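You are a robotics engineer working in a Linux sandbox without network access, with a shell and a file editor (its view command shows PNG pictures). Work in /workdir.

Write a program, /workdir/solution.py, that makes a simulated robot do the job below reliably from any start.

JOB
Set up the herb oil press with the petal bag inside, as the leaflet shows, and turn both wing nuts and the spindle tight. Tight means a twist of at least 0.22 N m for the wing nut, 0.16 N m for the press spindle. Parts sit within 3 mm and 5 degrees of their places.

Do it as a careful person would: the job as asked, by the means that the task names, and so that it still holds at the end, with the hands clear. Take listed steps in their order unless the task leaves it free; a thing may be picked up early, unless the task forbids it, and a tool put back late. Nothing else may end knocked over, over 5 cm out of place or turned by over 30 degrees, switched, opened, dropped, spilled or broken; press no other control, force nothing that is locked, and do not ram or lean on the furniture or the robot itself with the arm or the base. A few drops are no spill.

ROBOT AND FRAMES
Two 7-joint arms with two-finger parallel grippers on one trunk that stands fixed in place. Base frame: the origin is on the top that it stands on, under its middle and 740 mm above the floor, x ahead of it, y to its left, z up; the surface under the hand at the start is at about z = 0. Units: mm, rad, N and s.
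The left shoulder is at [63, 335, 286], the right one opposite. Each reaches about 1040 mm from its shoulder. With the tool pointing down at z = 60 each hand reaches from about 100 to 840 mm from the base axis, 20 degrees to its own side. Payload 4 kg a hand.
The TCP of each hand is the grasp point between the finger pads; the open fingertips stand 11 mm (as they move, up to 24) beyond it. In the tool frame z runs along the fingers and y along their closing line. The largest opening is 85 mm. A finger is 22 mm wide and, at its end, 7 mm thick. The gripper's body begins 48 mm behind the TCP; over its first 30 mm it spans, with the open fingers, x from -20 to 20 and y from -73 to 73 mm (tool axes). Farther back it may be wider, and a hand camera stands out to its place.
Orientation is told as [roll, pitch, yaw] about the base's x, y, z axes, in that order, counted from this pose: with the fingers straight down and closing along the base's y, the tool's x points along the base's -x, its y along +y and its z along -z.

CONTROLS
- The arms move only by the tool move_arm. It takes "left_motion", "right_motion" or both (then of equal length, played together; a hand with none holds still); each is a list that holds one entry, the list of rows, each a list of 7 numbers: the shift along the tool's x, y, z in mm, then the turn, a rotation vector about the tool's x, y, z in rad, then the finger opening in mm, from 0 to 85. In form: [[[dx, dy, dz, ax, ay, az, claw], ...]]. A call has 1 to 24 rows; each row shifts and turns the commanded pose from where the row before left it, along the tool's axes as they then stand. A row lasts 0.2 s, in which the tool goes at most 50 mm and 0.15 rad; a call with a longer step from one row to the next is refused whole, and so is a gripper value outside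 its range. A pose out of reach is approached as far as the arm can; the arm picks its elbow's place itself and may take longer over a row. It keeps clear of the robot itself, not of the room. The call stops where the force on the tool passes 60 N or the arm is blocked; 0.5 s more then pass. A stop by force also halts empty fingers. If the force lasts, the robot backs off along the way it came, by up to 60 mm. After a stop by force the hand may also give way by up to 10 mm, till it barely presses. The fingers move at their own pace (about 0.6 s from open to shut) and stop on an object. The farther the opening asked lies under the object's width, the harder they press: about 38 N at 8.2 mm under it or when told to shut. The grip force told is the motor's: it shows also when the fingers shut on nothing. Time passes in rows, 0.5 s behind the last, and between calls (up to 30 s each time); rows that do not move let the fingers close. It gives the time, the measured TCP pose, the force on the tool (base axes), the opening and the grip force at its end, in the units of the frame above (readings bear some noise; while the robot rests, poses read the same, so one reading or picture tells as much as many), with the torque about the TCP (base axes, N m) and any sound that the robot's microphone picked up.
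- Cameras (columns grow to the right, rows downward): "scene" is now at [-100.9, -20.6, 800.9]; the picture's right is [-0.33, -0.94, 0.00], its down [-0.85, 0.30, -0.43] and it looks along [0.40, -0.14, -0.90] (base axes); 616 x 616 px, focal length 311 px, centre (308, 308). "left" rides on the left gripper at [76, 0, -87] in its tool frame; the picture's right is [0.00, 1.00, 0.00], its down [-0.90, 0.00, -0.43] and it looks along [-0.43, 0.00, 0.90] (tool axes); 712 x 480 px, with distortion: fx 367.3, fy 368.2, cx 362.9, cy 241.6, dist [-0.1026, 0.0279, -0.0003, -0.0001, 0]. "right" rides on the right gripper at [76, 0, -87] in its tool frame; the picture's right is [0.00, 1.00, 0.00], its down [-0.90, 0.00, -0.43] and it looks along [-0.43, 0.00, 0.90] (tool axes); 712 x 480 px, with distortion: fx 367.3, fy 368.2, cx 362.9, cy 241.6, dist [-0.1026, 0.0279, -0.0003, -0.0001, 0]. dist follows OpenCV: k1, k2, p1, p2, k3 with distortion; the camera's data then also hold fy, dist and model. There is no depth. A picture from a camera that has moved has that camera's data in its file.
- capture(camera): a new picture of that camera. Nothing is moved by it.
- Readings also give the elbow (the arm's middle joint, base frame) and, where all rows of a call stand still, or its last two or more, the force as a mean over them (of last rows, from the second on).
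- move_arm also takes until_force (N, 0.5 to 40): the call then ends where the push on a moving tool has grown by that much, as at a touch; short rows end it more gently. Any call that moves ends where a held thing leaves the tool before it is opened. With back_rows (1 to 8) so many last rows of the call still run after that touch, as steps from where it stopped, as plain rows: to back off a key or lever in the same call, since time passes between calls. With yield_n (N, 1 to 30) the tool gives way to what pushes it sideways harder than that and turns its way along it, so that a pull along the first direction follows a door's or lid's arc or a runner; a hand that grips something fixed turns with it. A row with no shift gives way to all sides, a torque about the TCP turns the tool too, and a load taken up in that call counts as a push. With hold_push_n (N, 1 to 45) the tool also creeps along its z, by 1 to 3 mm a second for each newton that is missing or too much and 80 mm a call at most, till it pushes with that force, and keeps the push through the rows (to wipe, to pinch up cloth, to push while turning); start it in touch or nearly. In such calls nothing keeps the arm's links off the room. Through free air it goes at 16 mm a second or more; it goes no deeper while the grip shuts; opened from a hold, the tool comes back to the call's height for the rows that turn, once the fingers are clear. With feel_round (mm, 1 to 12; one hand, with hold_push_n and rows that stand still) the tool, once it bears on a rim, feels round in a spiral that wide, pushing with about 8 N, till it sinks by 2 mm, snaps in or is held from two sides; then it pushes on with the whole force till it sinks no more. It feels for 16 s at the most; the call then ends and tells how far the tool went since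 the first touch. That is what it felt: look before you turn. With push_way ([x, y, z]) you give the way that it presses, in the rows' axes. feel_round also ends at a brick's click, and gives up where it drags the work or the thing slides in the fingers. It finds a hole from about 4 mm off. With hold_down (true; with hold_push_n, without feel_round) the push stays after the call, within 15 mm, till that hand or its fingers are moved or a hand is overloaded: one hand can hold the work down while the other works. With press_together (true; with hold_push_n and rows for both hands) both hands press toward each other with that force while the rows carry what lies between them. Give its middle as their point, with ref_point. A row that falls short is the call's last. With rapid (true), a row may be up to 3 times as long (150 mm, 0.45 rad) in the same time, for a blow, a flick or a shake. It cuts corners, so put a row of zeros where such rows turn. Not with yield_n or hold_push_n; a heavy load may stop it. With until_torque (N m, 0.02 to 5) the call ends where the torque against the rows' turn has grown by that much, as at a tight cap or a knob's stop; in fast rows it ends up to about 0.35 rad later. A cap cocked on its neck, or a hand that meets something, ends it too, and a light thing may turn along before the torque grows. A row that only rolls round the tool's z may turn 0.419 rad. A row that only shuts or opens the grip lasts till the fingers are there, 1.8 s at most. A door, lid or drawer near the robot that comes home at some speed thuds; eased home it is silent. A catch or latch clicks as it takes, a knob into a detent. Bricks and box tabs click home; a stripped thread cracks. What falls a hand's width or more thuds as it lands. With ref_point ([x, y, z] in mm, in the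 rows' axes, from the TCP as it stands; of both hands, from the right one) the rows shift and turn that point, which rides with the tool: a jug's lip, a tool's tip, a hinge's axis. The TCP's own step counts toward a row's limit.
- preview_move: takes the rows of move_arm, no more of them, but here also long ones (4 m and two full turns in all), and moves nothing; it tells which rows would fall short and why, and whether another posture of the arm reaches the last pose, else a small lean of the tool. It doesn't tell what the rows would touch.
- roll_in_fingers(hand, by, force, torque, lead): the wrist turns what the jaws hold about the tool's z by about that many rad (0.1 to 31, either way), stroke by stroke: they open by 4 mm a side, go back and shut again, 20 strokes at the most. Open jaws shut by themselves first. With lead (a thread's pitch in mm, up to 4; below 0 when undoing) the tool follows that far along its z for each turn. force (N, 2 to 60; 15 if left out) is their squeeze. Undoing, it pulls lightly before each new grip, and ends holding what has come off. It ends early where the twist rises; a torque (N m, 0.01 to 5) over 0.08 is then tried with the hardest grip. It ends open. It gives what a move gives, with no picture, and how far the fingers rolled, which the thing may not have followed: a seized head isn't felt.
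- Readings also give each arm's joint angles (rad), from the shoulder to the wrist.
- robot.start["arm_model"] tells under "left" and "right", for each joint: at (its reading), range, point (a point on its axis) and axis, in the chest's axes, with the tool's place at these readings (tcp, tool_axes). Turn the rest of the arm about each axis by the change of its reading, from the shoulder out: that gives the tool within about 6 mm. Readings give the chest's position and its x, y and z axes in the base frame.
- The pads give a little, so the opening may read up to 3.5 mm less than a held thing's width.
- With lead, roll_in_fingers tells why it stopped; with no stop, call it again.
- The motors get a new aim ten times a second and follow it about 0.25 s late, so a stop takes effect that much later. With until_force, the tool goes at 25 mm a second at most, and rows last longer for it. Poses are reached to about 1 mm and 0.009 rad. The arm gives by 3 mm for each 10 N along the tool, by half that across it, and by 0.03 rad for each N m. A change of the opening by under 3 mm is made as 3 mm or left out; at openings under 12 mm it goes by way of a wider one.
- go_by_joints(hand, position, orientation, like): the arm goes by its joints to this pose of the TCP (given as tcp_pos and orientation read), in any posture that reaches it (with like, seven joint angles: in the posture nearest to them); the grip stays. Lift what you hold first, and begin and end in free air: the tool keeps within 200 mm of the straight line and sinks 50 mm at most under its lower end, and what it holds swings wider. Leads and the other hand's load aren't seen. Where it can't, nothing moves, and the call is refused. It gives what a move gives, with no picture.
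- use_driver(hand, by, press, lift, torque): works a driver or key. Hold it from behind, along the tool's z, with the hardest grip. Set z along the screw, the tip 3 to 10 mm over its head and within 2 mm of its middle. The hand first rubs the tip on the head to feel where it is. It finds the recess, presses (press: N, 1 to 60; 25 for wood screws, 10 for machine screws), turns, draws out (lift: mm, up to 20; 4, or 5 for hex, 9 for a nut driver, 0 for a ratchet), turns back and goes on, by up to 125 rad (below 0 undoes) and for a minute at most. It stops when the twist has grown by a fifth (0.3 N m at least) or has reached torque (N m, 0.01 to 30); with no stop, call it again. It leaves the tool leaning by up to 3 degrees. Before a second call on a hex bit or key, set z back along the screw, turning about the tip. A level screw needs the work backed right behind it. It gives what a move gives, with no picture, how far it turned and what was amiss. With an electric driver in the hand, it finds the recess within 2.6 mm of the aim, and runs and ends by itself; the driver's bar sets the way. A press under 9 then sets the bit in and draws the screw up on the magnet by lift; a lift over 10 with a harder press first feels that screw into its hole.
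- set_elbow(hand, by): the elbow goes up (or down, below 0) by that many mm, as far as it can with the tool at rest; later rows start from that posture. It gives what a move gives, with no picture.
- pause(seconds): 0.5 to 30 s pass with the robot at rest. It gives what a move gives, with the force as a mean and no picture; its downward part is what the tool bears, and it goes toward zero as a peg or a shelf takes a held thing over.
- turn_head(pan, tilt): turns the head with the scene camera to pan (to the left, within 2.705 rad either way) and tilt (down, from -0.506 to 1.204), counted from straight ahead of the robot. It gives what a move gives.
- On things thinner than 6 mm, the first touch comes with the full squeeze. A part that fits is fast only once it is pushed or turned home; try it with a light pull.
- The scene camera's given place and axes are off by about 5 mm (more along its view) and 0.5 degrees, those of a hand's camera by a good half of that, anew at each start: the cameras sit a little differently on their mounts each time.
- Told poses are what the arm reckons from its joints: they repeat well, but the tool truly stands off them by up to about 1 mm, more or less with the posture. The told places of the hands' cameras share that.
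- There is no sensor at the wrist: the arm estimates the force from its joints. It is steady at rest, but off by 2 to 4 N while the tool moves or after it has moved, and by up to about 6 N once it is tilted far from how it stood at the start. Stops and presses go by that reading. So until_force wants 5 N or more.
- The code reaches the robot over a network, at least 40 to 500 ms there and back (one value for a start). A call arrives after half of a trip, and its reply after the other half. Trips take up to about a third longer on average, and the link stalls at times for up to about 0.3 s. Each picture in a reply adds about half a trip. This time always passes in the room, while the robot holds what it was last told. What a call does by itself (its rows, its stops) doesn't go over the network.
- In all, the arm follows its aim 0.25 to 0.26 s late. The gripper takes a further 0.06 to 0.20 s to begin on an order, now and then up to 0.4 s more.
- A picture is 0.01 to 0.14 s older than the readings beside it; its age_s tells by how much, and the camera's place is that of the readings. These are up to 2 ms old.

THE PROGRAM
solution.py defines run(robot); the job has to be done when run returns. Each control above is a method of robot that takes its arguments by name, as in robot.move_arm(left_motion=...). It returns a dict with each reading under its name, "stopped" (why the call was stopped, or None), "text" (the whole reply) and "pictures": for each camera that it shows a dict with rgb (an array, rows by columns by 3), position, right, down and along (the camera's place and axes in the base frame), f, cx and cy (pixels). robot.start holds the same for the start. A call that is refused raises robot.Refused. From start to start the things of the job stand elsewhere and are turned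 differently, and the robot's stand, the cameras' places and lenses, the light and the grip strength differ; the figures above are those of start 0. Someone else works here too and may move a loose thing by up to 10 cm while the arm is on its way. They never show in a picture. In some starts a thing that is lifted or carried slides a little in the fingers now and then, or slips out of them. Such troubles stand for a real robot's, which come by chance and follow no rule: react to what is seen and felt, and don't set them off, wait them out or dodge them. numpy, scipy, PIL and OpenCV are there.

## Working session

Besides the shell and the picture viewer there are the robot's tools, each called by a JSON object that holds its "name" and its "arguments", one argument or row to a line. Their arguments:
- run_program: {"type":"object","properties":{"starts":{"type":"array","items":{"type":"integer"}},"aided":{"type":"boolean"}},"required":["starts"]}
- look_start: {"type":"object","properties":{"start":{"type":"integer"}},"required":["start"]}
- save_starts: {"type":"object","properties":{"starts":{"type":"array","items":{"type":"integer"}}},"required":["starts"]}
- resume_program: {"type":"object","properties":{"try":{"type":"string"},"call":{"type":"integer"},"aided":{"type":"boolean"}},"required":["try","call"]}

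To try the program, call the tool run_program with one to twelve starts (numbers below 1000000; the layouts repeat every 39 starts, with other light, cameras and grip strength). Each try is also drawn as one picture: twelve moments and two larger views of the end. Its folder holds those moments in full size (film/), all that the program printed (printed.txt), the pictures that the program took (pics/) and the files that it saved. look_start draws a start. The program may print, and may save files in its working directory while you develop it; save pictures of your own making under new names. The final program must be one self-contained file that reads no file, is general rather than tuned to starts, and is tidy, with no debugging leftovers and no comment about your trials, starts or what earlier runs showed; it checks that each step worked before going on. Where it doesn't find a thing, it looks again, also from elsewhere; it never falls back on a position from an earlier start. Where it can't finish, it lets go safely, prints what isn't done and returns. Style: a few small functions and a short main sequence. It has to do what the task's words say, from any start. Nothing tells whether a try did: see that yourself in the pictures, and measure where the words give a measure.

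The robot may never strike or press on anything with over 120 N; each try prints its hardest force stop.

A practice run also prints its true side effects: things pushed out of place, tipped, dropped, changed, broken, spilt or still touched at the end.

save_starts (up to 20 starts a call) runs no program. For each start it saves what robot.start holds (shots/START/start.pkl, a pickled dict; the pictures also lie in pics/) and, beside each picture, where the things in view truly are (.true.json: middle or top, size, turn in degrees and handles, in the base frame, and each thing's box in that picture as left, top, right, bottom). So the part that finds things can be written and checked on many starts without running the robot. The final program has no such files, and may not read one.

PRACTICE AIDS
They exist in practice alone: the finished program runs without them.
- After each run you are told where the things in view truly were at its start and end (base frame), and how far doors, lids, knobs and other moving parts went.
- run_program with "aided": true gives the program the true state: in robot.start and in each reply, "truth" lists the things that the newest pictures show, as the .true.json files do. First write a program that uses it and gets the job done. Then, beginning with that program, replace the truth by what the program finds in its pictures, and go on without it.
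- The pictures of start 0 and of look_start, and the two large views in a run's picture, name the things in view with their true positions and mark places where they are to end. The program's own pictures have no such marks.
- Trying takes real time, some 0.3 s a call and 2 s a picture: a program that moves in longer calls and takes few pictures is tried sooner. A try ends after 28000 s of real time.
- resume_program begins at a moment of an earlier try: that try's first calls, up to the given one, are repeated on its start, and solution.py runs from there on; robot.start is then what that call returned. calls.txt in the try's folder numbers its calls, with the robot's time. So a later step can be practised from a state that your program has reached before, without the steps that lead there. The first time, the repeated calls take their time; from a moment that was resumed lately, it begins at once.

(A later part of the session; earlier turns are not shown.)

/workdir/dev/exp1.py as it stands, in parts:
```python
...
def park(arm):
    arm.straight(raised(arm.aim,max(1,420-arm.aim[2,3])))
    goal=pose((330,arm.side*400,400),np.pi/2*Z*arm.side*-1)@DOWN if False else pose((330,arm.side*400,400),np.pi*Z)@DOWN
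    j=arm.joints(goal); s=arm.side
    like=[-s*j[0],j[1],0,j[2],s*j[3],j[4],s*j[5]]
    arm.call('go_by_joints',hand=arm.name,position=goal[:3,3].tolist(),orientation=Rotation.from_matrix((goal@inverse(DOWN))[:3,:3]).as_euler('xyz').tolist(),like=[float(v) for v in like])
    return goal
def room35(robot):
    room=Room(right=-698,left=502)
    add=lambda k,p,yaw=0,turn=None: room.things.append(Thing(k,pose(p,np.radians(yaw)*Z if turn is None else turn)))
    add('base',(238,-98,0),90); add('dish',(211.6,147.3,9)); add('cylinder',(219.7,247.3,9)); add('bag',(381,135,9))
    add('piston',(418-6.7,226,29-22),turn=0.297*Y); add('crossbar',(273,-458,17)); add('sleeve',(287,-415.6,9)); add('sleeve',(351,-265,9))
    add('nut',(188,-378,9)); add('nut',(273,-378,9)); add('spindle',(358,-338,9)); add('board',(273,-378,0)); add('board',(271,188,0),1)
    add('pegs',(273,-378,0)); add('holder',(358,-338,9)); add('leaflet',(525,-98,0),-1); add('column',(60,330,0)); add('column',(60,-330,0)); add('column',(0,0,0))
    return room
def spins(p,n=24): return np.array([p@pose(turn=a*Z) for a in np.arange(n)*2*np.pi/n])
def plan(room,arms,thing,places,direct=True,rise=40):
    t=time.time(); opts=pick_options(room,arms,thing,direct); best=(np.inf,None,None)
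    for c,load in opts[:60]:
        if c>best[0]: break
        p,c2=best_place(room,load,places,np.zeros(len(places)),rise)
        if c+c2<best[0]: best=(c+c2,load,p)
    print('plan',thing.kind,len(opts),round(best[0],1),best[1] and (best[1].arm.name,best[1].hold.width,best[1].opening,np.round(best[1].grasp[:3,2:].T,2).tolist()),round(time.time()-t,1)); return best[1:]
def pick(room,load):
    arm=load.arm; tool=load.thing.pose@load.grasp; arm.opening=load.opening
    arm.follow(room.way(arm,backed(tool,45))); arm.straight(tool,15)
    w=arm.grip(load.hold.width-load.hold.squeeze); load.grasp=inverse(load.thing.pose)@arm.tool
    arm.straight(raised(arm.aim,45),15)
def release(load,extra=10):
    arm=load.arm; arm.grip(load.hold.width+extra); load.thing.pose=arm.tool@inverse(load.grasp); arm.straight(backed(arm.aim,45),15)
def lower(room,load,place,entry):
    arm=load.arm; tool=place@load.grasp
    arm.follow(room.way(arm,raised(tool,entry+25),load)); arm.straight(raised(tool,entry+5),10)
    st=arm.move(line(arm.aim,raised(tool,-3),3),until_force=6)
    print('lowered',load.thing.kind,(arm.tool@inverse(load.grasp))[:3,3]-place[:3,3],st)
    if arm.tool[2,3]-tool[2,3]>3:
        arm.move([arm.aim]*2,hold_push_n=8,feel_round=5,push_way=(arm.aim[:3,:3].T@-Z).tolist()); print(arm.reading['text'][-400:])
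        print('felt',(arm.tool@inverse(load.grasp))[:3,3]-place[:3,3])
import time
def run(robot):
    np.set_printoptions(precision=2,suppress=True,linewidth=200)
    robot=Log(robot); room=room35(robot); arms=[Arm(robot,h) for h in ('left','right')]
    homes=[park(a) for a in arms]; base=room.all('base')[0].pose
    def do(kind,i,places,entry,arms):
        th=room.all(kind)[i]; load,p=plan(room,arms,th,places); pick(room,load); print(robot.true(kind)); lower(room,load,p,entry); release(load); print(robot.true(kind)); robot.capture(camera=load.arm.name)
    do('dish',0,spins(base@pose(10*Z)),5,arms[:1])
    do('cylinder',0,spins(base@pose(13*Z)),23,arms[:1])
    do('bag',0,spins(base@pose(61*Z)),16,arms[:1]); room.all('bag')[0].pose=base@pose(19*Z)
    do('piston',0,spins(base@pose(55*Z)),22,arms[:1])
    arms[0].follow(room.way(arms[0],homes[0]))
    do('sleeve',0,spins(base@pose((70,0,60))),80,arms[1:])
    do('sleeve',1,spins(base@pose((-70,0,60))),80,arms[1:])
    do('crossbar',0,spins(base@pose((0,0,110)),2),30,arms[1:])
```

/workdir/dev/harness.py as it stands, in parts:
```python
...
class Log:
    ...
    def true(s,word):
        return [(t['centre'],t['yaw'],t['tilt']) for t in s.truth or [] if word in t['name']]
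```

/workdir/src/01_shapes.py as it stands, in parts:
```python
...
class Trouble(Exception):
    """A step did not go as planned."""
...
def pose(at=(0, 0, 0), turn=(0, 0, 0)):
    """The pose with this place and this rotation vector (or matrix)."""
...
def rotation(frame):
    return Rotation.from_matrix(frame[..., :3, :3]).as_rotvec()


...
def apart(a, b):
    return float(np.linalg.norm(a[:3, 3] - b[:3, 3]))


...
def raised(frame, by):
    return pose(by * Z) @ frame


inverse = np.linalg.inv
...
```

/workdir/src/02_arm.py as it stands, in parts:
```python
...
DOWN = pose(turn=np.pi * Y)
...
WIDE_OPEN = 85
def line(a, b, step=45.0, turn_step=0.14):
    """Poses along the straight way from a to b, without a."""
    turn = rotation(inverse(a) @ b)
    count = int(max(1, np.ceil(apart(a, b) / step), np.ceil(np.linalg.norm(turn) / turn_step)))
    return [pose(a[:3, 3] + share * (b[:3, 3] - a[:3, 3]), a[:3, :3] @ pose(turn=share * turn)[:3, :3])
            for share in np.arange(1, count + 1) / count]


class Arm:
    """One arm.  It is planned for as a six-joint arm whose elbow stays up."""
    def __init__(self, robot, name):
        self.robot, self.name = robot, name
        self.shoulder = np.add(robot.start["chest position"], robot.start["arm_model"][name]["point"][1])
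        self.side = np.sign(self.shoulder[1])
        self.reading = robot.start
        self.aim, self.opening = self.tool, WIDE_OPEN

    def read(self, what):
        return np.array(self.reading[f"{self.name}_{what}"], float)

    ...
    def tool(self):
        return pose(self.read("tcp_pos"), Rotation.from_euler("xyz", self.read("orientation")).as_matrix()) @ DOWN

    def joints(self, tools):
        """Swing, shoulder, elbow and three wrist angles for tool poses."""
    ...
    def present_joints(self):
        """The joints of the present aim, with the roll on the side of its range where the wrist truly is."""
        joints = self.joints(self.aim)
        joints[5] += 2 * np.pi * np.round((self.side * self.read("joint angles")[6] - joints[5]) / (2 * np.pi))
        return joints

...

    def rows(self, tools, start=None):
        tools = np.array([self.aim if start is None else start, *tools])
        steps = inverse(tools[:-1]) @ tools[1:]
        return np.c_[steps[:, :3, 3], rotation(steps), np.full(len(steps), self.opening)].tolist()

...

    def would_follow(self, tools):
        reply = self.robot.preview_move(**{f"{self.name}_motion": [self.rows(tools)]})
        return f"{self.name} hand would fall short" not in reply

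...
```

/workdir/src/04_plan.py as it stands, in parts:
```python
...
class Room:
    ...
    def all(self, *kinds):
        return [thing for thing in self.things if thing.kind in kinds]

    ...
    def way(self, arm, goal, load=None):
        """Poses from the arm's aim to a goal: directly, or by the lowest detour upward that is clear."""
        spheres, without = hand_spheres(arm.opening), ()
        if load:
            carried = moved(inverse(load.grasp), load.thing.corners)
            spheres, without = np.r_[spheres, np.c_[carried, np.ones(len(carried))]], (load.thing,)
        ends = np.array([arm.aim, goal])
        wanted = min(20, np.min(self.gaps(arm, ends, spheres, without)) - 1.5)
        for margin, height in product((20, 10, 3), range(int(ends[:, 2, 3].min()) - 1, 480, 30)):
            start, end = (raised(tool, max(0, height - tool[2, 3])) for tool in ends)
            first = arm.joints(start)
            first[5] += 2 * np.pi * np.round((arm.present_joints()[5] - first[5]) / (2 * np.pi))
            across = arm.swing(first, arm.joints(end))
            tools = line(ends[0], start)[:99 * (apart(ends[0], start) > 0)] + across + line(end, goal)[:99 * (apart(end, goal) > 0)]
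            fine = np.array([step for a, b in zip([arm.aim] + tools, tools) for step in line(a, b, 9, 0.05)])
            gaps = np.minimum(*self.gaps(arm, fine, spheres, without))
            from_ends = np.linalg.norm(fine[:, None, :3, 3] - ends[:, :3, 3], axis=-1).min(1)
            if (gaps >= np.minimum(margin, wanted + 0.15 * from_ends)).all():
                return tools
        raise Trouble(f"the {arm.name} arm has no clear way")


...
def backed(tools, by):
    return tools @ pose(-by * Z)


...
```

View /workdir/runs/008_start35/film.png

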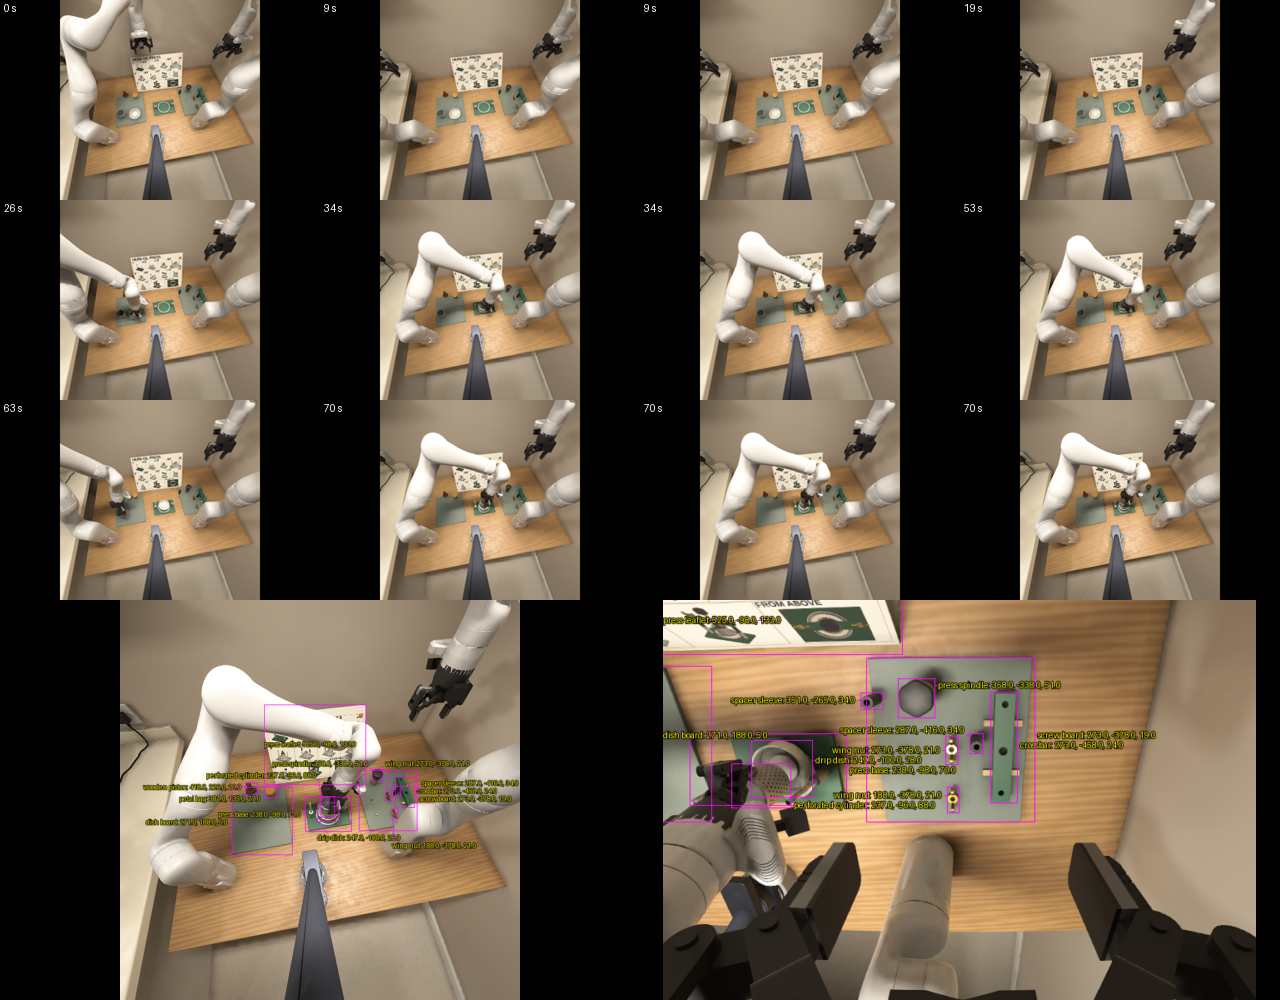

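```bash
cd /workdir && python - <<'E'
s=open('src/02_arm.py').read()
a=s.index("    def rows(self, tools, start=None):"); b=s.index("    def would_follow")
s=s[:a]+'''    def rows(self, tools):
        tools = np.array([self.tool, *tools])
        steps = inverse(tools[:-1]) @ tools[1:]
        return np.c_[steps[:, :3, 3], rotation(steps), np.full(len(steps), self.opening)].tolist()

    def call(self, control, **arguments):
        self.reading = getattr(self.robot, control)(**arguments)
        return self.reading["stopped"]

    def move(self, tools, **how):
        """Takes the tool through these poses; gives the reason if that was cut short."""
        for first in range(0, len(tools), 24):
            stopped = self.call("move_arm", **{f"{self.name}_motion": [self.rows(tools[first:first + 24])]}, **how)
            if stopped:
                return stopped
        return None

    def follow(self, tools):
        """Moves through free air."""
        stopped = self.move(tools)
        if stopped or apart(self.tool, tools[-1]) > 12:
            raise Trouble(f"the {self.name} arm did not get through: {stopped or 'it fell short'}")

    def straight(self, goal, step=30.0):
        self.follow(line(self.tool, goal, step))

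    def settle(self, goal, within=0.35):
        """Goes straight to a pose and corrects what the joints' friction leaves over."""
        self.straight(goal, 15)
        for _ in range(4):
            off = goal[:3, 3] - self.tool[:3, 3]
            if np.linalg.norm(off * (1, 1, 0.5)) < within:
                return
            self.follow([goal])

    def grip(self, opening):
        self.opening = float(np.clip(opening, 0, WIDE_OPEN))
        self.move([self.tool])
        return float(self.read("opening"))

'''+s[b:]
s=s.replace("self.aim, self.opening = self.tool, WIDE_OPEN","self.opening = WIDE_OPEN").replace("self.aim","self.tool").replace("of the present aim","of the present pose")
open('src/02_arm.py','w').write(s)
s=open('src/04_plan.py').read().replace("arm.aim","arm.tool").replace("arm's aim","arm's tool")
open('src/04_plan.py','w').write(s)
s=open('dev/exp1.py').read().replace("arm.aim","arm.tool")
a=s.index("def pick(room,load)")
s=s[:a]+'''def pick(room,load):
    arm=load.arm; tool=load.thing.pose@load.grasp; arm.opening=load.opening
    arm.follow(room.way(arm,backed(tool,45))); arm.settle(tool,0.6)
    w=arm.grip(load.hold.width-load.hold.squeeze)
    err=inverse(tool)@arm.tool; print('pick err',err[:3,3])
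    if load.thing.kind!='dish': load.grasp=load.grasp@pose(err[:3,3]*(1,0,1))
    arm.straight(raised(arm.tool,45),15)
def release(load,extra=10):
    arm=load.arm; load.thing.pose=arm.tool@inverse(load.grasp); arm.grip(load.hold.width+extra); arm.straight(backed(arm.tool,45),15)
def lower(room,load,place,entry):
    arm=load.arm; tool=place@load.grasp
    arm.follow(room.way(arm,raised(tool,entry+25),load)); arm.settle(raised(tool,entry+4))
    st=arm.move(line(arm.tool,raised(tool,-3),3 if entry<60 else 5),until_force=6)
    print('lowered',load.thing.kind,(arm.tool@inverse(load.grasp))[:3,3]-place[:3,3],st)
    if arm.tool[2,3]-tool[2,3]>3 and load.thing.kind not in ('dish','nut','spindle'):
        arm.move([arm.tool]*2,hold_push_n=8,feel_round=3,push_way=(arm.tool[:3,:3].T@-Z).tolist())
        print('felt',(arm.tool@inverse(load.grasp))[:3,3]-place[:3,3])
        st=arm.move(line(arm.tool,raised(tool,-3),3),until_force=6)
import time
def run(robot):
    np.set_printoptions(precision=2,suppress=True,linewidth=200)
    robot=Log(robot); room=room35(robot); arms=[Arm(robot,h) for h in ('left','right')]
    homes=[park(a) for a in arms]; base=room.all('base')[0].pose
    def do(kind,i,places,entry,arms,direct=True,keep=False):
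        th=room.all(kind)[i]; load,p=plan(room,arms,th,places,direct); pick(room,load); print(robot.true(kind)); lower(room,load,p,entry)
        if keep: return load
        release(load); print(robot.true(kind)); robot.capture(camera=load.arm.name)
    do('dish',0,spins(base@pose(10*Z)),5,arms[:1])
    do('cylinder',0,spins(base@pose(13*Z)),23,arms[:1])
    do('bag',0,spins(base@pose(61*Z)),16,arms[:1]); room.all('bag')[0].pose=base@pose(19*Z)
    do('piston',0,spins(base@pose(55*Z)),22,arms[:1])
    arms[0].follow(room.way(arms[0],homes[0]))
    do('sleeve',0,spins(base@pose((70,0,60))),80,arms[1:])
    do('sleeve',1,spins(base@pose((-70,0,60))),80,arms[1:])
    do('crossbar',0,spins(base@pose((0,0,110)),2),30,arms[1:])
    do('nut',0,spins(pose((370,-470,9))),2,arms[1:],False)
    do('nut',0,spins(base@pose((70,0,124))),16,arms[1:],True,True)
'''
open('dev/exp1.py','w').write(s)
E
cat src/01_shapes.py src/02_arm.py src/04_plan.py dev/exp1.py > solution.py; cat > /tmp/t.py <<'E'
import pickle,types
exec(open('solution.py').read())
np.set_printoptions(precision=2,suppress=True)
st=pickle.load(open(f'shots/35/start.pkl','rb')); r=types.SimpleNamespace(start=st)
arms=[Arm(r,h) for h in ('left','right')]; room=room35(r); base=room.all('base')[0].pose
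for a in arms: a.reading=dict(st); a.reading[a.name+'_joint angles']=[0]*7; a.reading[a.name+'_tcp_pos']=(330,a.side*400,400); a.reading[a.name+'_orientation']=(0,0,3.14)
for kind,i,pl,d in [('sleeve',0,spins(base@pose((70,0,60))),1),('sleeve',1,spins(base@pose((-70,0,60))),1),('crossbar',0,spins(base@pose((0,0,110)),2),1),('nut',0,spins(pose((370,-470,9))),0),('nut',0,spins(base@pose((70,0,124))),1)]:
    th=room.all(kind)[i]; load,p=plan(room,arms[1:],th,pl,d)
    if load:
        t=time.time(); w=room.way(load.arm,backed(th.pose@load.grasp,45)); print(len(w),time.time()-t); th.pose=p if kind!='bag' else base@pose(19*Z)
E
python /tmp/t.py
```

```text
plan sleeve 264 4.7 ('right', 18, 34, [[-0.13, -0.03, -0.99], [2.81, 0.75, 54.59]]) 3.2
7 0.011218547821044922
plan sleeve 196 4.0 ('right', 18, 34, [[-0.0, -0.0, -1.0], [0.0, 0.0, 52.78]]) 2.7
8 0.012121200561523438
plan crossbar 256 3.1 ('right', 30, 46, [[-0.13, -0.0, -0.99], [2.82, 0.0, 22.38]]) 0.8
8 0.01150202751159668
plan nut 56 7.8 ('right', 42, 58, [[0.0, 0.61, -0.79], [-0.0, -8.64, 31.26]]) 1.8
13 0.014043331146240234
plan nut 44 6.5 ('right', 18, 34, [[-0.0, -0.0, -1.0], [0.0, 0.0, 29.28]]) 1.8
8 0.011663675308227539
```

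{"name": "run_program", "arguments": {
  "starts": [35],
  "aided": true
}}

```text
start 35: the program crashed; ended at 67 s after 37 calls; force stops 0; side effects: none; picture: runs/009_start35/film.png
truly, at the start (base frame, mm): press base middle [238.0, -98.0, 70.0], turned -90.0 degrees; drip dish middle [212.0, 147.0, 22.0], turned -89.0 degrees; perforated cylinder middle [220.0, 247.0, 41.0], turned -89.0 degrees; petal bag middle [381.0, 135.0, 27.0], turned -176.0 degrees; wooden piston middle [418.0, 226.0, 29.0], turned -116.0 degrees; crossbar middle [273.0, -458.0, 24.0], turned 0.0 degrees; spacer sleeve middle [287.0, -416.0, 34.0], turned 109.0 degrees; spacer sleeve middle [351.0, -265.0, 34.0], turned 160.0 degrees; wing nut middle [188.0, -378.0, 21.0], turned 0.0 degrees; wing nut middle [273.0, -378.0, 21.0], turned 0.0 degrees; press spindle middle [358.0, -338.0, 51.0], turned 180.0 degrees; press leaflet middle [525.0, -98.0, 133.0], turned -91.0 degrees; screw board middle [273.0, -378.0, 19.0], turned -90.0 degrees
truly, at the end (base frame, mm): press base middle [238.0, -98.0, 70.0], turned -90.0 degrees; drip dish middle [238.0, -98.0, 25.0], turned -106.0 degrees; perforated cylinder middle [238.0, -98.0, 48.0], turned -119.0 degrees; petal bag middle [381.0, 135.0, 27.0], turned -176.0 degrees; wooden piston middle [418.0, 226.0, 29.0], turned -116.0 degrees; crossbar middle [273.0, -458.0, 24.0], turned 0.0 degrees; spacer sleeve middle [287.0, -416.0, 34.0], turned 109.0 degrees; spacer sleeve middle [351.0, -265.0, 34.0], turned 160.0 degrees; wing nut middle [188.0, -378.0, 21.0], turned 0.0 degrees; wing nut middle [273.0, -378.0, 21.0], turned 0.0 degrees; press spindle middle [358.0, -338.0, 51.0], turned 180.0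 degrees; press leaflet middle [525.0, -98.0, 133.0], turned -91.0 degrees; screw board middle [273.0, -378.0, 19.0], turned -90.0 degrees; dish board middle [271.0, 188.0, 5.0], turned -89.0 degrees
5  p[237.8,-101.6,123.1] o[0.002,-0.264,1.567] F[0.6,-1.2,-0.9] Tz-0.11 op48.0/58.0 g21.6 q[0.9,0.8,-0.6,1.4,0.5,1.3,-0.0]   [5.1|58]
  #30 t59.1 l 2  p[237.4,-102.0,100.7] o[-0.004,-0.258,1.569] F[0.5,0.8,-0.8] Tz-0.02 op48.0/58.0 g22.0 q[0.9,0.8,-0.6,1.4,0.5,1.3,-0.0]   [1.3|59]
  #31 t59.9 l 1  p[238.9,-102.2,101.9] o[0.003,-0.267,1.567] F[0.6,0.4,-0.9] Tz0.04 op48.0/58.0 g21.6 q[0.9,0.9,-0.6,1.4,0.5,1.3,-0.0]   [0.8|60]
  #32 t60.8 l 1  p[237.5,-102.0,102.3] o[-0.005,-0.255,1.578] F[1.4,0.5,-1.8] Tz0.04 op48.0/58.0 g21.2 q[0.9,0.8,-0.6,1.4,0.5,1.3,-0.0]   [1.2|61]
  #33 t61.7 l 1  p[237.9,-102.2,101.8] o[0.004,-0.265,1.567] F[1.1,0.0,-0.8] Tz-0.07 op48.0/58.0 g21.9 q[0.9,0.9,-0.6,1.4,0.5,1.3,-0.0]   [1.0|62]
  #34 t64.7 l 11 {'until_force': 6} p[238.3,-102.1,77.4] o[0.004,-0.265,1.567] F[1.2,-0.5,3.0] Tz0.02 op48.0/58.0 g22.0 q[0.9,0.9,-0.6,1.4,0.5,1.2,-0.0] stopped in row 11 (left hand): the force on the tool changed by as much as was asked; the commanded pose now lies on the row's line,as far along as the tool got  [2.9|65]
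lowered cylinder [0.07 0.09 2.71] stopped in row 11 (left hand): the force on the tool changed by as much as was asked; the commanded pose now lies on the row's line, as far along as the tool got
  #35 t65.6 l 1  p[238.3,-102.1,77.3] o[0.004,-0.265,1.576] F[1.2,-0.5,2.2] Tz0.11 op68.0/68.4 g0.0 q[0.9,0.9,-0.6,1.4,0.5,1.2,-0.1]   [0.8|66]
  #36 t66.8 l 3  p[238.3,-114.1,120.9] o[0.004,-0.264,1.576] F[1.0,-0.7,-0.1] Tz-0.07 op68.0/68.4 g0.0 q[0.9,0.8,-0.6,1.4,0.5,1.3,-0.0]   [1.3|67]
[([238.0, -98.0, 48.0], -119.0, 0)]
  #37 capture left  [1.0]
plan bag 238 inf None 3.2
Traceback (most recent call last):
  File "solution.py", line 554, in run
    do('bag',0,spins(base@pose(61*Z)),16,arms[:1]); room.all('bag')[0].pose=base@pose(19*Z)
    ~~^^^^^^^^^^^^^^^^^^^^^^^^^^^^^^^^^^^^^^^^^^^^
  File "solution.py", line 549, in do
    th=room.all(kind)[i]; load,p=plan(room,arms,th,places,direct); pick(room,load); print(robot.true(kind)); lower(room,load,p,entry)
                                                                   ~~~~^^^^^^^^^^^
  File "solution.py", line 526, in pick
    arm=load.arm; tool=load.thing.pose@load.grasp; arm.opening=load.opening
        ^^^^^^^^
AttributeError: 'NoneType' object has no attribute 'arm'
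```

```bash
cd /workdir && cat runs/009_start35/printed.txt | cut -c1-230 | sed -n 5,42p
```

```text
plan dish 248 6.1 ('left', 4.5, 20.5, [[-0.07, 0.11, -0.99], [-35.61, -23.92, 35.38]]) 3.1
  #5 t24.9 l 12  p[176.6,119.8,87.5] o[-0.001,-0.138,2.089] F[1.7,-0.4,0.3] Tz-0.01 op20.5/20.8 g0.0 q[0.7,0.4,-0.4,2.3,0.3,0.6,-0.3]   [3.1|17]
  #6 t26.1 l 3  p[176.5,122.7,44.8] o[0.004,-0.126,2.098] F[0.7,-1.3,1.1] Tz-0.01 op20.5/20.8 g0.2 q[0.8,0.5,-0.3,2.4,0.4,0.4,-0.4]   [1.0|18]
  #7 t26.9 l 1  p[176.5,124.0,44.3] o[-0.004,-0.133,2.091] F[0.3,-1.3,1.1] Tz-0.04 op20.5/20.8 g0.2 q[0.8,0.5,-0.3,2.4,0.4,0.4,-0.4]   [0.5|19]
  #8 t27.7 l 1  p[175.5,122.9,44.2] o[-0.004,-0.132,2.099] F[0.8,-1.3,0.6] Tz-0.04 op20.5/20.8 g0.0 q[0.8,0.5,-0.3,2.4,0.4,0.4,-0.4]   [0.4|19]
  #9 t28.4 l 1  p[176.2,123.2,44.8] o[0.003,-0.126,2.089] F[0.3,-1.6,-0.3] Tz-0.09 op20.5/20.8 g0.0 q[0.8,0.5,-0.3,2.4,0.4,0.4,-0.4]   [0.5|20]
  #10 t29.4 l 1  p[176.2,123.1,44.6] o[0.003,-0.126,2.089] F[0.6,-1.7,0.2] Tz-0.11 op0.0/4.3 g20.3 q[0.8,0.5,-0.3,2.4,0.4,0.4,-0.4]   [0.9|21]
pick err [ 0.31 -0.04 -0.27]
  #11 t30.6 l 3  p[176.2,123.9,90.5] o[0.003,-0.124,2.091] F[0.4,-0.9,-2.0] Tz-0.09 op0.0/4.3 g20.2 q[0.7,0.4,-0.5,2.3,0.3,0.6,-0.3]   [1.3|22]
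[([212.0, 147.0, 68.0], -90.0, 0), ([271.0, 188.0, 5.0], -89.0, 0)]
  #12 t34.2 l 12  p[198.0,-112.8,73.4] o[0.003,-0.138,1.836] F[0.0,-0.5,0.8] Tz-0.01 op0.0/4.3 g20.3 q[1.0,0.8,-0.5,1.6,0.4,1.0,-0.3]   [4.1|26]
  #13 t35.2 l 2  p[197.4,-111.4,54.4] o[0.0,-0.127,1.829] F[0.1,0.1,0.5] Tz-0.06 op0.0/4.3 g20.4 q[1.0,0.8,-0.5,1.6,0.4,0.9,-0.3]   [1.1|27]
  #14 t36.0 l 1  p[197.4,-111.6,55.0] o[-0.002,-0.134,1.838] F[0.5,-0.1,0.0] Tz-0.15 op0.0/4.3 g19.9 q[1.0,0.8,-0.5,1.6,0.4,1.0,-0.3]   [1.2|29]
  #15 t36.8 l 1  p[197.1,-112.2,54.2] o[0.003,-0.128,1.829] F[0.8,0.3,0.4] Tz-0.18 op0.0/4.3 g19.8 q[1.0,0.8,-0.5,1.6,0.4,0.9,-0.3]   [1.1|30]
  #16 t37.6 l 1  p[197.5,-111.4,53.7] o[0.002,-0.134,1.829] F[0.8,0.3,0.2] Tz-0.11 op0.0/4.3 g20.3 q[1.0,0.8,-0.5,1.6,0.4,0.9,-0.3]   [1.0|31]
  #17 t38.4 l 1  p[197.4,-112.3,54.3] o[-0.005,-0.131,1.838] F[1.3,0.6,-0.1] Tz-0.01 op0.0/4.3 g19.9 q[1.0,0.8,-0.5,1.6,0.4,0.9,-0.3]   [1.1|32]
  #18 t39.8 l 4 {'until_force': 6} p[197.7,-112.2,49.6] o[-0.009,-0.127,1.84] F[0.9,0.6,0.5] Tz0.01 op0.0/4.3 g19.8 q[1.0,0.8,-0.5,1.6,0.4,0.9,-0.3] stopped in row 4 (left hand): the force on the tool changed by as much as was ask
lowered dish [ 0.54 -0.1   4.6 ] stopped in row 4 (left hand): the force on the tool changed by as much as was asked; the commanded pose now lies on the row's line, as far along as the tool got
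  #19 t40.8 l 1  p[197.7,-112.3,49.5] o[0.0,-0.131,1.83] F[0.4,1.0,1.0] Tz0.01 op14.5/14.8 g0.1 q[1.0,0.8,-0.5,1.6,0.4,0.9,-0.3]   [1.1|35]
  #20 t42.0 l 3  p[199.8,-117.7,94.7] o[0.0,-0.129,1.83] F[1.7,0.1,-0.8] Tz-0.1 op14.5/14.8 g0.1 q[1.0,0.8,-0.5,1.6,0.4,1.0,-0.3]   [1.2|36]
[([238.0, -99.0, 25.0], -105.0, 0), ([271.0, 188.0, 5.0], -89.0, 0)]
  #21 capture left  [1.1]
plan cylinder 300 3.0 ('left', 58, 74, [[-0.13, 0.22, -0.97], [1.97, -3.42, 61.72]]) 3.3
  #22 t48.6 l 13  p[226.0,234.3,114.1] o[0.004,-0.267,2.098] F[1.1,0.5,1.6] Tz-0.08 op74.0/74.0 g0.1 q[0.3,0.3,-0.4,2.4,0.3,0.8,0.1]   [5.2|46]
  #23 t49.8 l 3  p[221.9,243.5,69.9] o[-0.002,-0.262,2.091] F[0.9,0.6,0.4] Tz-0.03 op74.0/74.0 g0.1 q[0.4,0.4,-0.3,2.4,0.4,0.6,-0.1]   [1.9|48]
  #24 t50.6 l 1  p[222.1,243.4,71.2] o[-0.003,-0.26,2.091] F[0.8,0.4,-0.8] Tz-0.05 op74.0/74.0 g0.0 q[0.4,0.4,-0.3,2.4,0.4,0.6,-0.1]   [0.7|49]
  #25 t51.4 l 1  p[221.4,244.6,71.0] o[-0.003,-0.26,2.099] F[1.1,0.2,-0.5] Tz-0.04 op74.0/74.0 g0.0 q[0.4,0.4,-0.3,2.4,0.4,0.6,-0.1]   [0.7|49]
  #26 t52.2 l 1  p[221.8,244.0,70.6] o[0.005,-0.26,2.098] F[1.0,0.7,-0.5] Tz0.09 op74.0/74.0 g0.0 q[0.4,0.4,-0.3,2.4,0.4,0.6,-0.0]   [0.6|50]
  #27 t53.2 l 1  p[221.8,243.9,70.7] o[0.003,-0.258,2.098] F[0.8,0.6,0.0] Tz0.08 op48.0/58.0 g21.9 q[0.4,0.4,-0.3,2.4,0.4,0.6,-0.0]   [1.1|51]
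pick err [ 0.05 -0.12  0.01]
  #28 t54.4 l 3  p[221.0,243.1,115.3] o[0.005,-0.26,2.098] F[2.1,-1.8,0.1] Tz-0.08 op48.0/58.0 g21.8 q[0.3,0.3,-0.4,2.4,0.3,0.8,0.1]   [1.5|53]
[([219.0, 247.0, 86.0], -89.0, 0)]
  #29 t58.0 l 15  p[237.8,-101.6,123.1] o[0.002,-0.264,1.567] F[0.6,-1.2,-0.9] Tz-0.11 op48.0/58.0 g21.6 q[0.9,0.8,-0.6,1.4,0.5,1.3,-0.0]   [5.1|58]
  #30 t59.1 l 2  p[237.4,-102.0,100.7] o[-0.004,-0.258,1.569] F[0.5,0.8,-0.8] Tz-0.02 op48.0/58.0 g22.0 q[0.9,0.8,-0.6,1.4,0.5,1.3,-0.0]   [1.3|59]
  #31 t59.9 l 1  p[238.9,-102.2,101.9] o[0.003,-0.267,1.567] F[0.6,0.4,-0.9] Tz0.04 op48.0/58.0 g21.6 q[0.9,0.9,-0.6,1.4,0.5,1.3,-0.0]   [0.8|60]
  #32 t60.8 l 1  p[237.5,-102.0,102.3] o[-0.005,-0.255,1.578] F[1.4,0.5,-1.8] Tz0.04 op48.0/58.0 g21.2 q[0.9,0.8,-0.6,1.4,0.5,1.3,-0.0]   [1.2|61]
  #33 t61.7 l 1  p[237.9,-102.2,101.8] o[0.004,-0.265,1.567] F[1.1,0.0,-0.8] Tz-0.07 op48.0/58.0 g21.9 q[0.9,0.9,-0.6,1.4,0.5,1.3,-0.0]   [1.0|62]
  #34 t64.7 l 11 {'until_force': 6} p[238.3,-102.1,77.4] o[0.004,-0.265,1.567] F[1.2,-0.5,3.0] Tz0.02 op48.0/58.0 g22.0 q[0.9,0.9,-0.6,1.4,0.5,1.2,-0.0] stopped in row 11 (left hand): the force on the tool changed by as much as wa
```

```bash
cd /workdir && cat > dev/exp2.py <<'E'
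import sys; sys.path.insert(0,'/workdir/dev')
from harness import Log
def run(robot):
    np.set_printoptions(precision=2,suppress=True,linewidth=200)
    arms=[Arm(robot,h) for h in ('left','right')]; arm=arms[1]
    arm.straight(raised(arm.tool,120))
    goal=pose((308,-98,250),2.2*Z)@DOWN; j=arm.joints(goal); s=arm.side
    arms[0].straight(pose((450,300,420))@DOWN)
    arm.call('go_by_joints',hand=arm.name,position=goal[:3,3].tolist(),orientation=[0,0,2.2],like=[float(v) for v in [-s*j[0],j[1],0,j[2],s*j[3],j[4],s*j[5]]])
    t0=arm.tool; C=np.zeros(6)
    def step(d,n=1):
        nonlocal C
        arm.call('move_arm',right_motion=[[[float(v)/n for v in d]+[85]]*n]); C=C+d; e=inverse(t0)@arm.tool
        print(C*(1,1,1,1000,1000,1000),'->',e[:3,3],rotation(e)*1000,arm.read('joint angles').round(3).tolist(),flush=True)
    for ax,size,n in ((0,0.2,14),(1,0.2,14),(5,0.002,10),(3,0.002,10)):
        d=np.zeros(6); d[ax]=size
        for i in range(n): step(d)
        for i in range(n): step(-d)
        print()
    for k in range(4):
        step(np.array([0,0,20,0,0,0.]),2); step(np.array([0,0,-20,0,0,0.]),2)
    for k in range(6):
        step(np.array([0.25,0,-3,0,0,0.])); step(np.array([0,0,3,0,0,0.]))
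E
cat src/01_shapes.py src/02_arm.py src/04_plan.py dev/exp2.py > solution.py
```

```text
(no output)
```

{"name": "run_program", "arguments": {
  "starts": [35]
}}

```text
start 35: the program ran to its end; ended at 101 s after 119 calls; force stops 0; side effects: none; picture: runs/010_start35/film.png
truly, at the start (base frame, mm): press base middle [238.0, -98.0, 70.0], turned -90.0 degrees; drip dish middle [212.0, 147.0, 22.0], turned -89.0 degrees; perforated cylinder middle [220.0, 247.0, 41.0], turned -89.0 degrees; petal bag middle [381.0, 135.0, 27.0], turned -176.0 degrees; wooden piston middle [418.0, 226.0, 29.0], turned -116.0 degrees; crossbar middle [273.0, -458.0, 24.0], turned 0.0 degrees; spacer sleeve middle [287.0, -416.0, 34.0], turned 109.0 degrees; spacer sleeve middle [351.0, -265.0, 34.0], turned 160.0 degrees; wing nut middle [188.0, -378.0, 21.0], turned 0.0 degrees; wing nut middle [273.0, -378.0, 21.0], turned 0.0 degrees; press spindle middle [358.0, -338.0, 51.0], turned 180.0 degrees; press leaflet middle [525.0, -98.0, 133.0], turned -91.0 degrees; screw board middle [273.0, -378.0, 19.0], turned -90.0 degrees
truly, at the end (base frame, mm): press base middle [238.0, -98.0, 70.0], turned -90.0 degrees; drip dish middle [212.0, 147.0, 22.0], turned -89.0 degrees; perforated cylinder middle [220.0, 247.0, 41.0], turned -89.0 degrees; petal bag middle [381.0, 135.0, 27.0], turned -176.0 degrees; wooden piston middle [418.0, 226.0, 29.0], turned -116.0 degrees; crossbar middle [273.0, -458.0, 24.0], turned 0.0 degrees; spacer sleeve middle [287.0, -416.0, 34.0], turned 109.0 degrees; spacer sleeve middle [351.0, -265.0, 34.0], turned 160.0 degrees; wing nut middle [188.0, -378.0, 21.0], turned 0.0 degrees; wing nut middle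 [273.0, -378.0, 21.0], turned 0.0 degrees; press spindle middle [358.0, -338.0, 51.0], turned 180.0 degrees; press leaflet middle [525.0, -98.0, 133.0], turned -91.0 degrees; screw board middle [273.0, -378.0, 19.0], turned -90.0 degrees; dish board middle [271.0, 188.0, 5.0], turned -89.0 degrees; desk fan plug middle [636.0, 610.0, 290.0], turned -90.0 degrees; desk fan cord middle [371.0, 653.0, 171.0]
07, 1.089, -1.7]
[0. 0. 0. 0. 0. 0.] -> [-0.09 -0.56 -0.1 ] [-1.   -1.99  2.  ] [0.707, 0.143, -0.045, 1.899, 0.005, 1.098, -1.698]

[ 0.  0. 20.  0.  0.  0.] -> [ 0.63 -0.47 20.3 ] [-3. -2.  2.] [0.705, 0.168, -0.047, 1.943, 0.007, 1.031, -1.7]
[0. 0. 0. 0. 0. 0.] -> [ 0.14 -0.02 -0.1 ] [-1.   -1.99  2.  ] [0.705, 0.141, -0.047, 1.902, 0.005, 1.096, -1.698]
[ 0.  0. 20.  0.  0.  0.] -> [ 0.15 -0.32 19.8 ] [-3. -2.  2.] [0.705, 0.168, -0.049, 1.941, 0.009, 1.033, -1.7]
[0. 0. 0. 0. 0. 0.] -> [ 0.26  0.32 -0.2 ] [-1.   -1.99  2.  ] [0.703, 0.14, -0.049, 1.902, 0.007, 1.098, -1.7]
[ 0.  0. 20.  0.  0.  0.] -> [-0.01 -0.44 20.1 ] [-3. -2.  2.] [0.703, 0.168, -0.051, 1.941, 0.009, 1.031, -1.702]
[0. 0. 0. 0. 0. 0.] -> [ 0.06 -0.08  0.  ] [-1.   -1.99  2.  ] [0.703, 0.141, -0.051, 1.902, 0.007, 1.096, -1.7]
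[ 0.  0. 20.  0.  0.  0.] -> [ 0.1  -0.24 20.  ] [-3. -2.  2.] [0.703, 0.168, -0.052, 1.941, 0.009, 1.031, -1.702]
[0. 0. 0. 0. 0. 0.] -> [-0.04 -0.28 -0.2 ] [-1.   -1.99  2.  ] [0.702, 0.141, -0.052, 1.901, 0.007, 1.096, -1.7]
[ 0.25  0.   -3.    0.    0.    0.  ] -> [ 0.04 -0.23 -3.5 ] [-1.   -1.99  2.  ] [0.702, 0.138, -0.052, 1.894, 0.007, 1.11, -1.7]
[0.25 0.   0.   0.   0.   0.  ] -> [ 0.  -0.  -0.1] [-3. -2.  2.] [0.702, 0.143, -0.052, 1.901, 0.007, 1.1, -1.7]
[ 0.5  0.  -3.   0.   0.   0. ] -> [ 0.13 -0.53 -3.1 ] [-1.   -1.99  2.  ] [0.702, 0.14, -0.052, 1.894, 0.007, 1.108, -1.698]
[0.5 0.  0.  0.  0.  0. ] -> [ 0.47 -0.64  0.9 ] [-3. -2.  2.] [0.7, 0.145, -0.052, 1.901, 0.007, 1.096, -1.698]
[ 0.75  0.   -3.    0.    0.    0.  ] -> [ 0.49 -0.52 -3.  ] [-1.   -1.99  2.  ] [0.7, 0.14, -0.052, 1.894, 0.007, 1.107, -1.698]
[0.75 0.   0.   0.   0.   0.  ] -> [ 0.49 -0.51  0.7 ] [-3. -2.  2.] [0.7, 0.145, -0.052, 1.901, 0.007, 1.096, -1.698]
[ 1.  0. -3.  0.  0.  0.] -> [ 0.51 -0.38 -3.2 ] [-1.   -1.99  2.  ] [0.7, 0.138, -0.052, 1.894, 0.007, 1.108, -1.698]
[1. 0. 0. 0. 0. 0.] -> [ 0.55 -0.59  0.7 ] [-3. -2.  2.] [0.7, 0.145, -0.052, 1.901, 0.007, 1.096, -1.698]
[ 1.25  0.   -3.    0.    0.    0.  ] -> [ 1.51 -0.39 -3.1 ] [-1.   -1.99  2.  ] [0.698, 0.14, -0.052, 1.894, 0.007, 1.108, -1.695]
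[1.25 0.   0.   0.   0.   0.  ] -> [ 1.39 -0.72  0.7 ] [-3. -2.  2.] [0.698, 0.145, -0.052, 1.901, 0.007, 1.096, -1.696]
[ 1.5  0.  -3.   0.   0.   0. ] -> [ 1.47 -0.67 -2.9 ] [-1.   -1.99  2.  ] [0.698, 0.14, -0.052, 1.894, 0.007, 1.107, -1.695]
[1.5 0.  0.  0.  0.  0. ] -> [ 1.47 -0.66  0.2 ] [-1.   -1.99  2.  ] [0.698, 0.143, -0.052, 1.899, 0.007, 1.098, -1.696]
```

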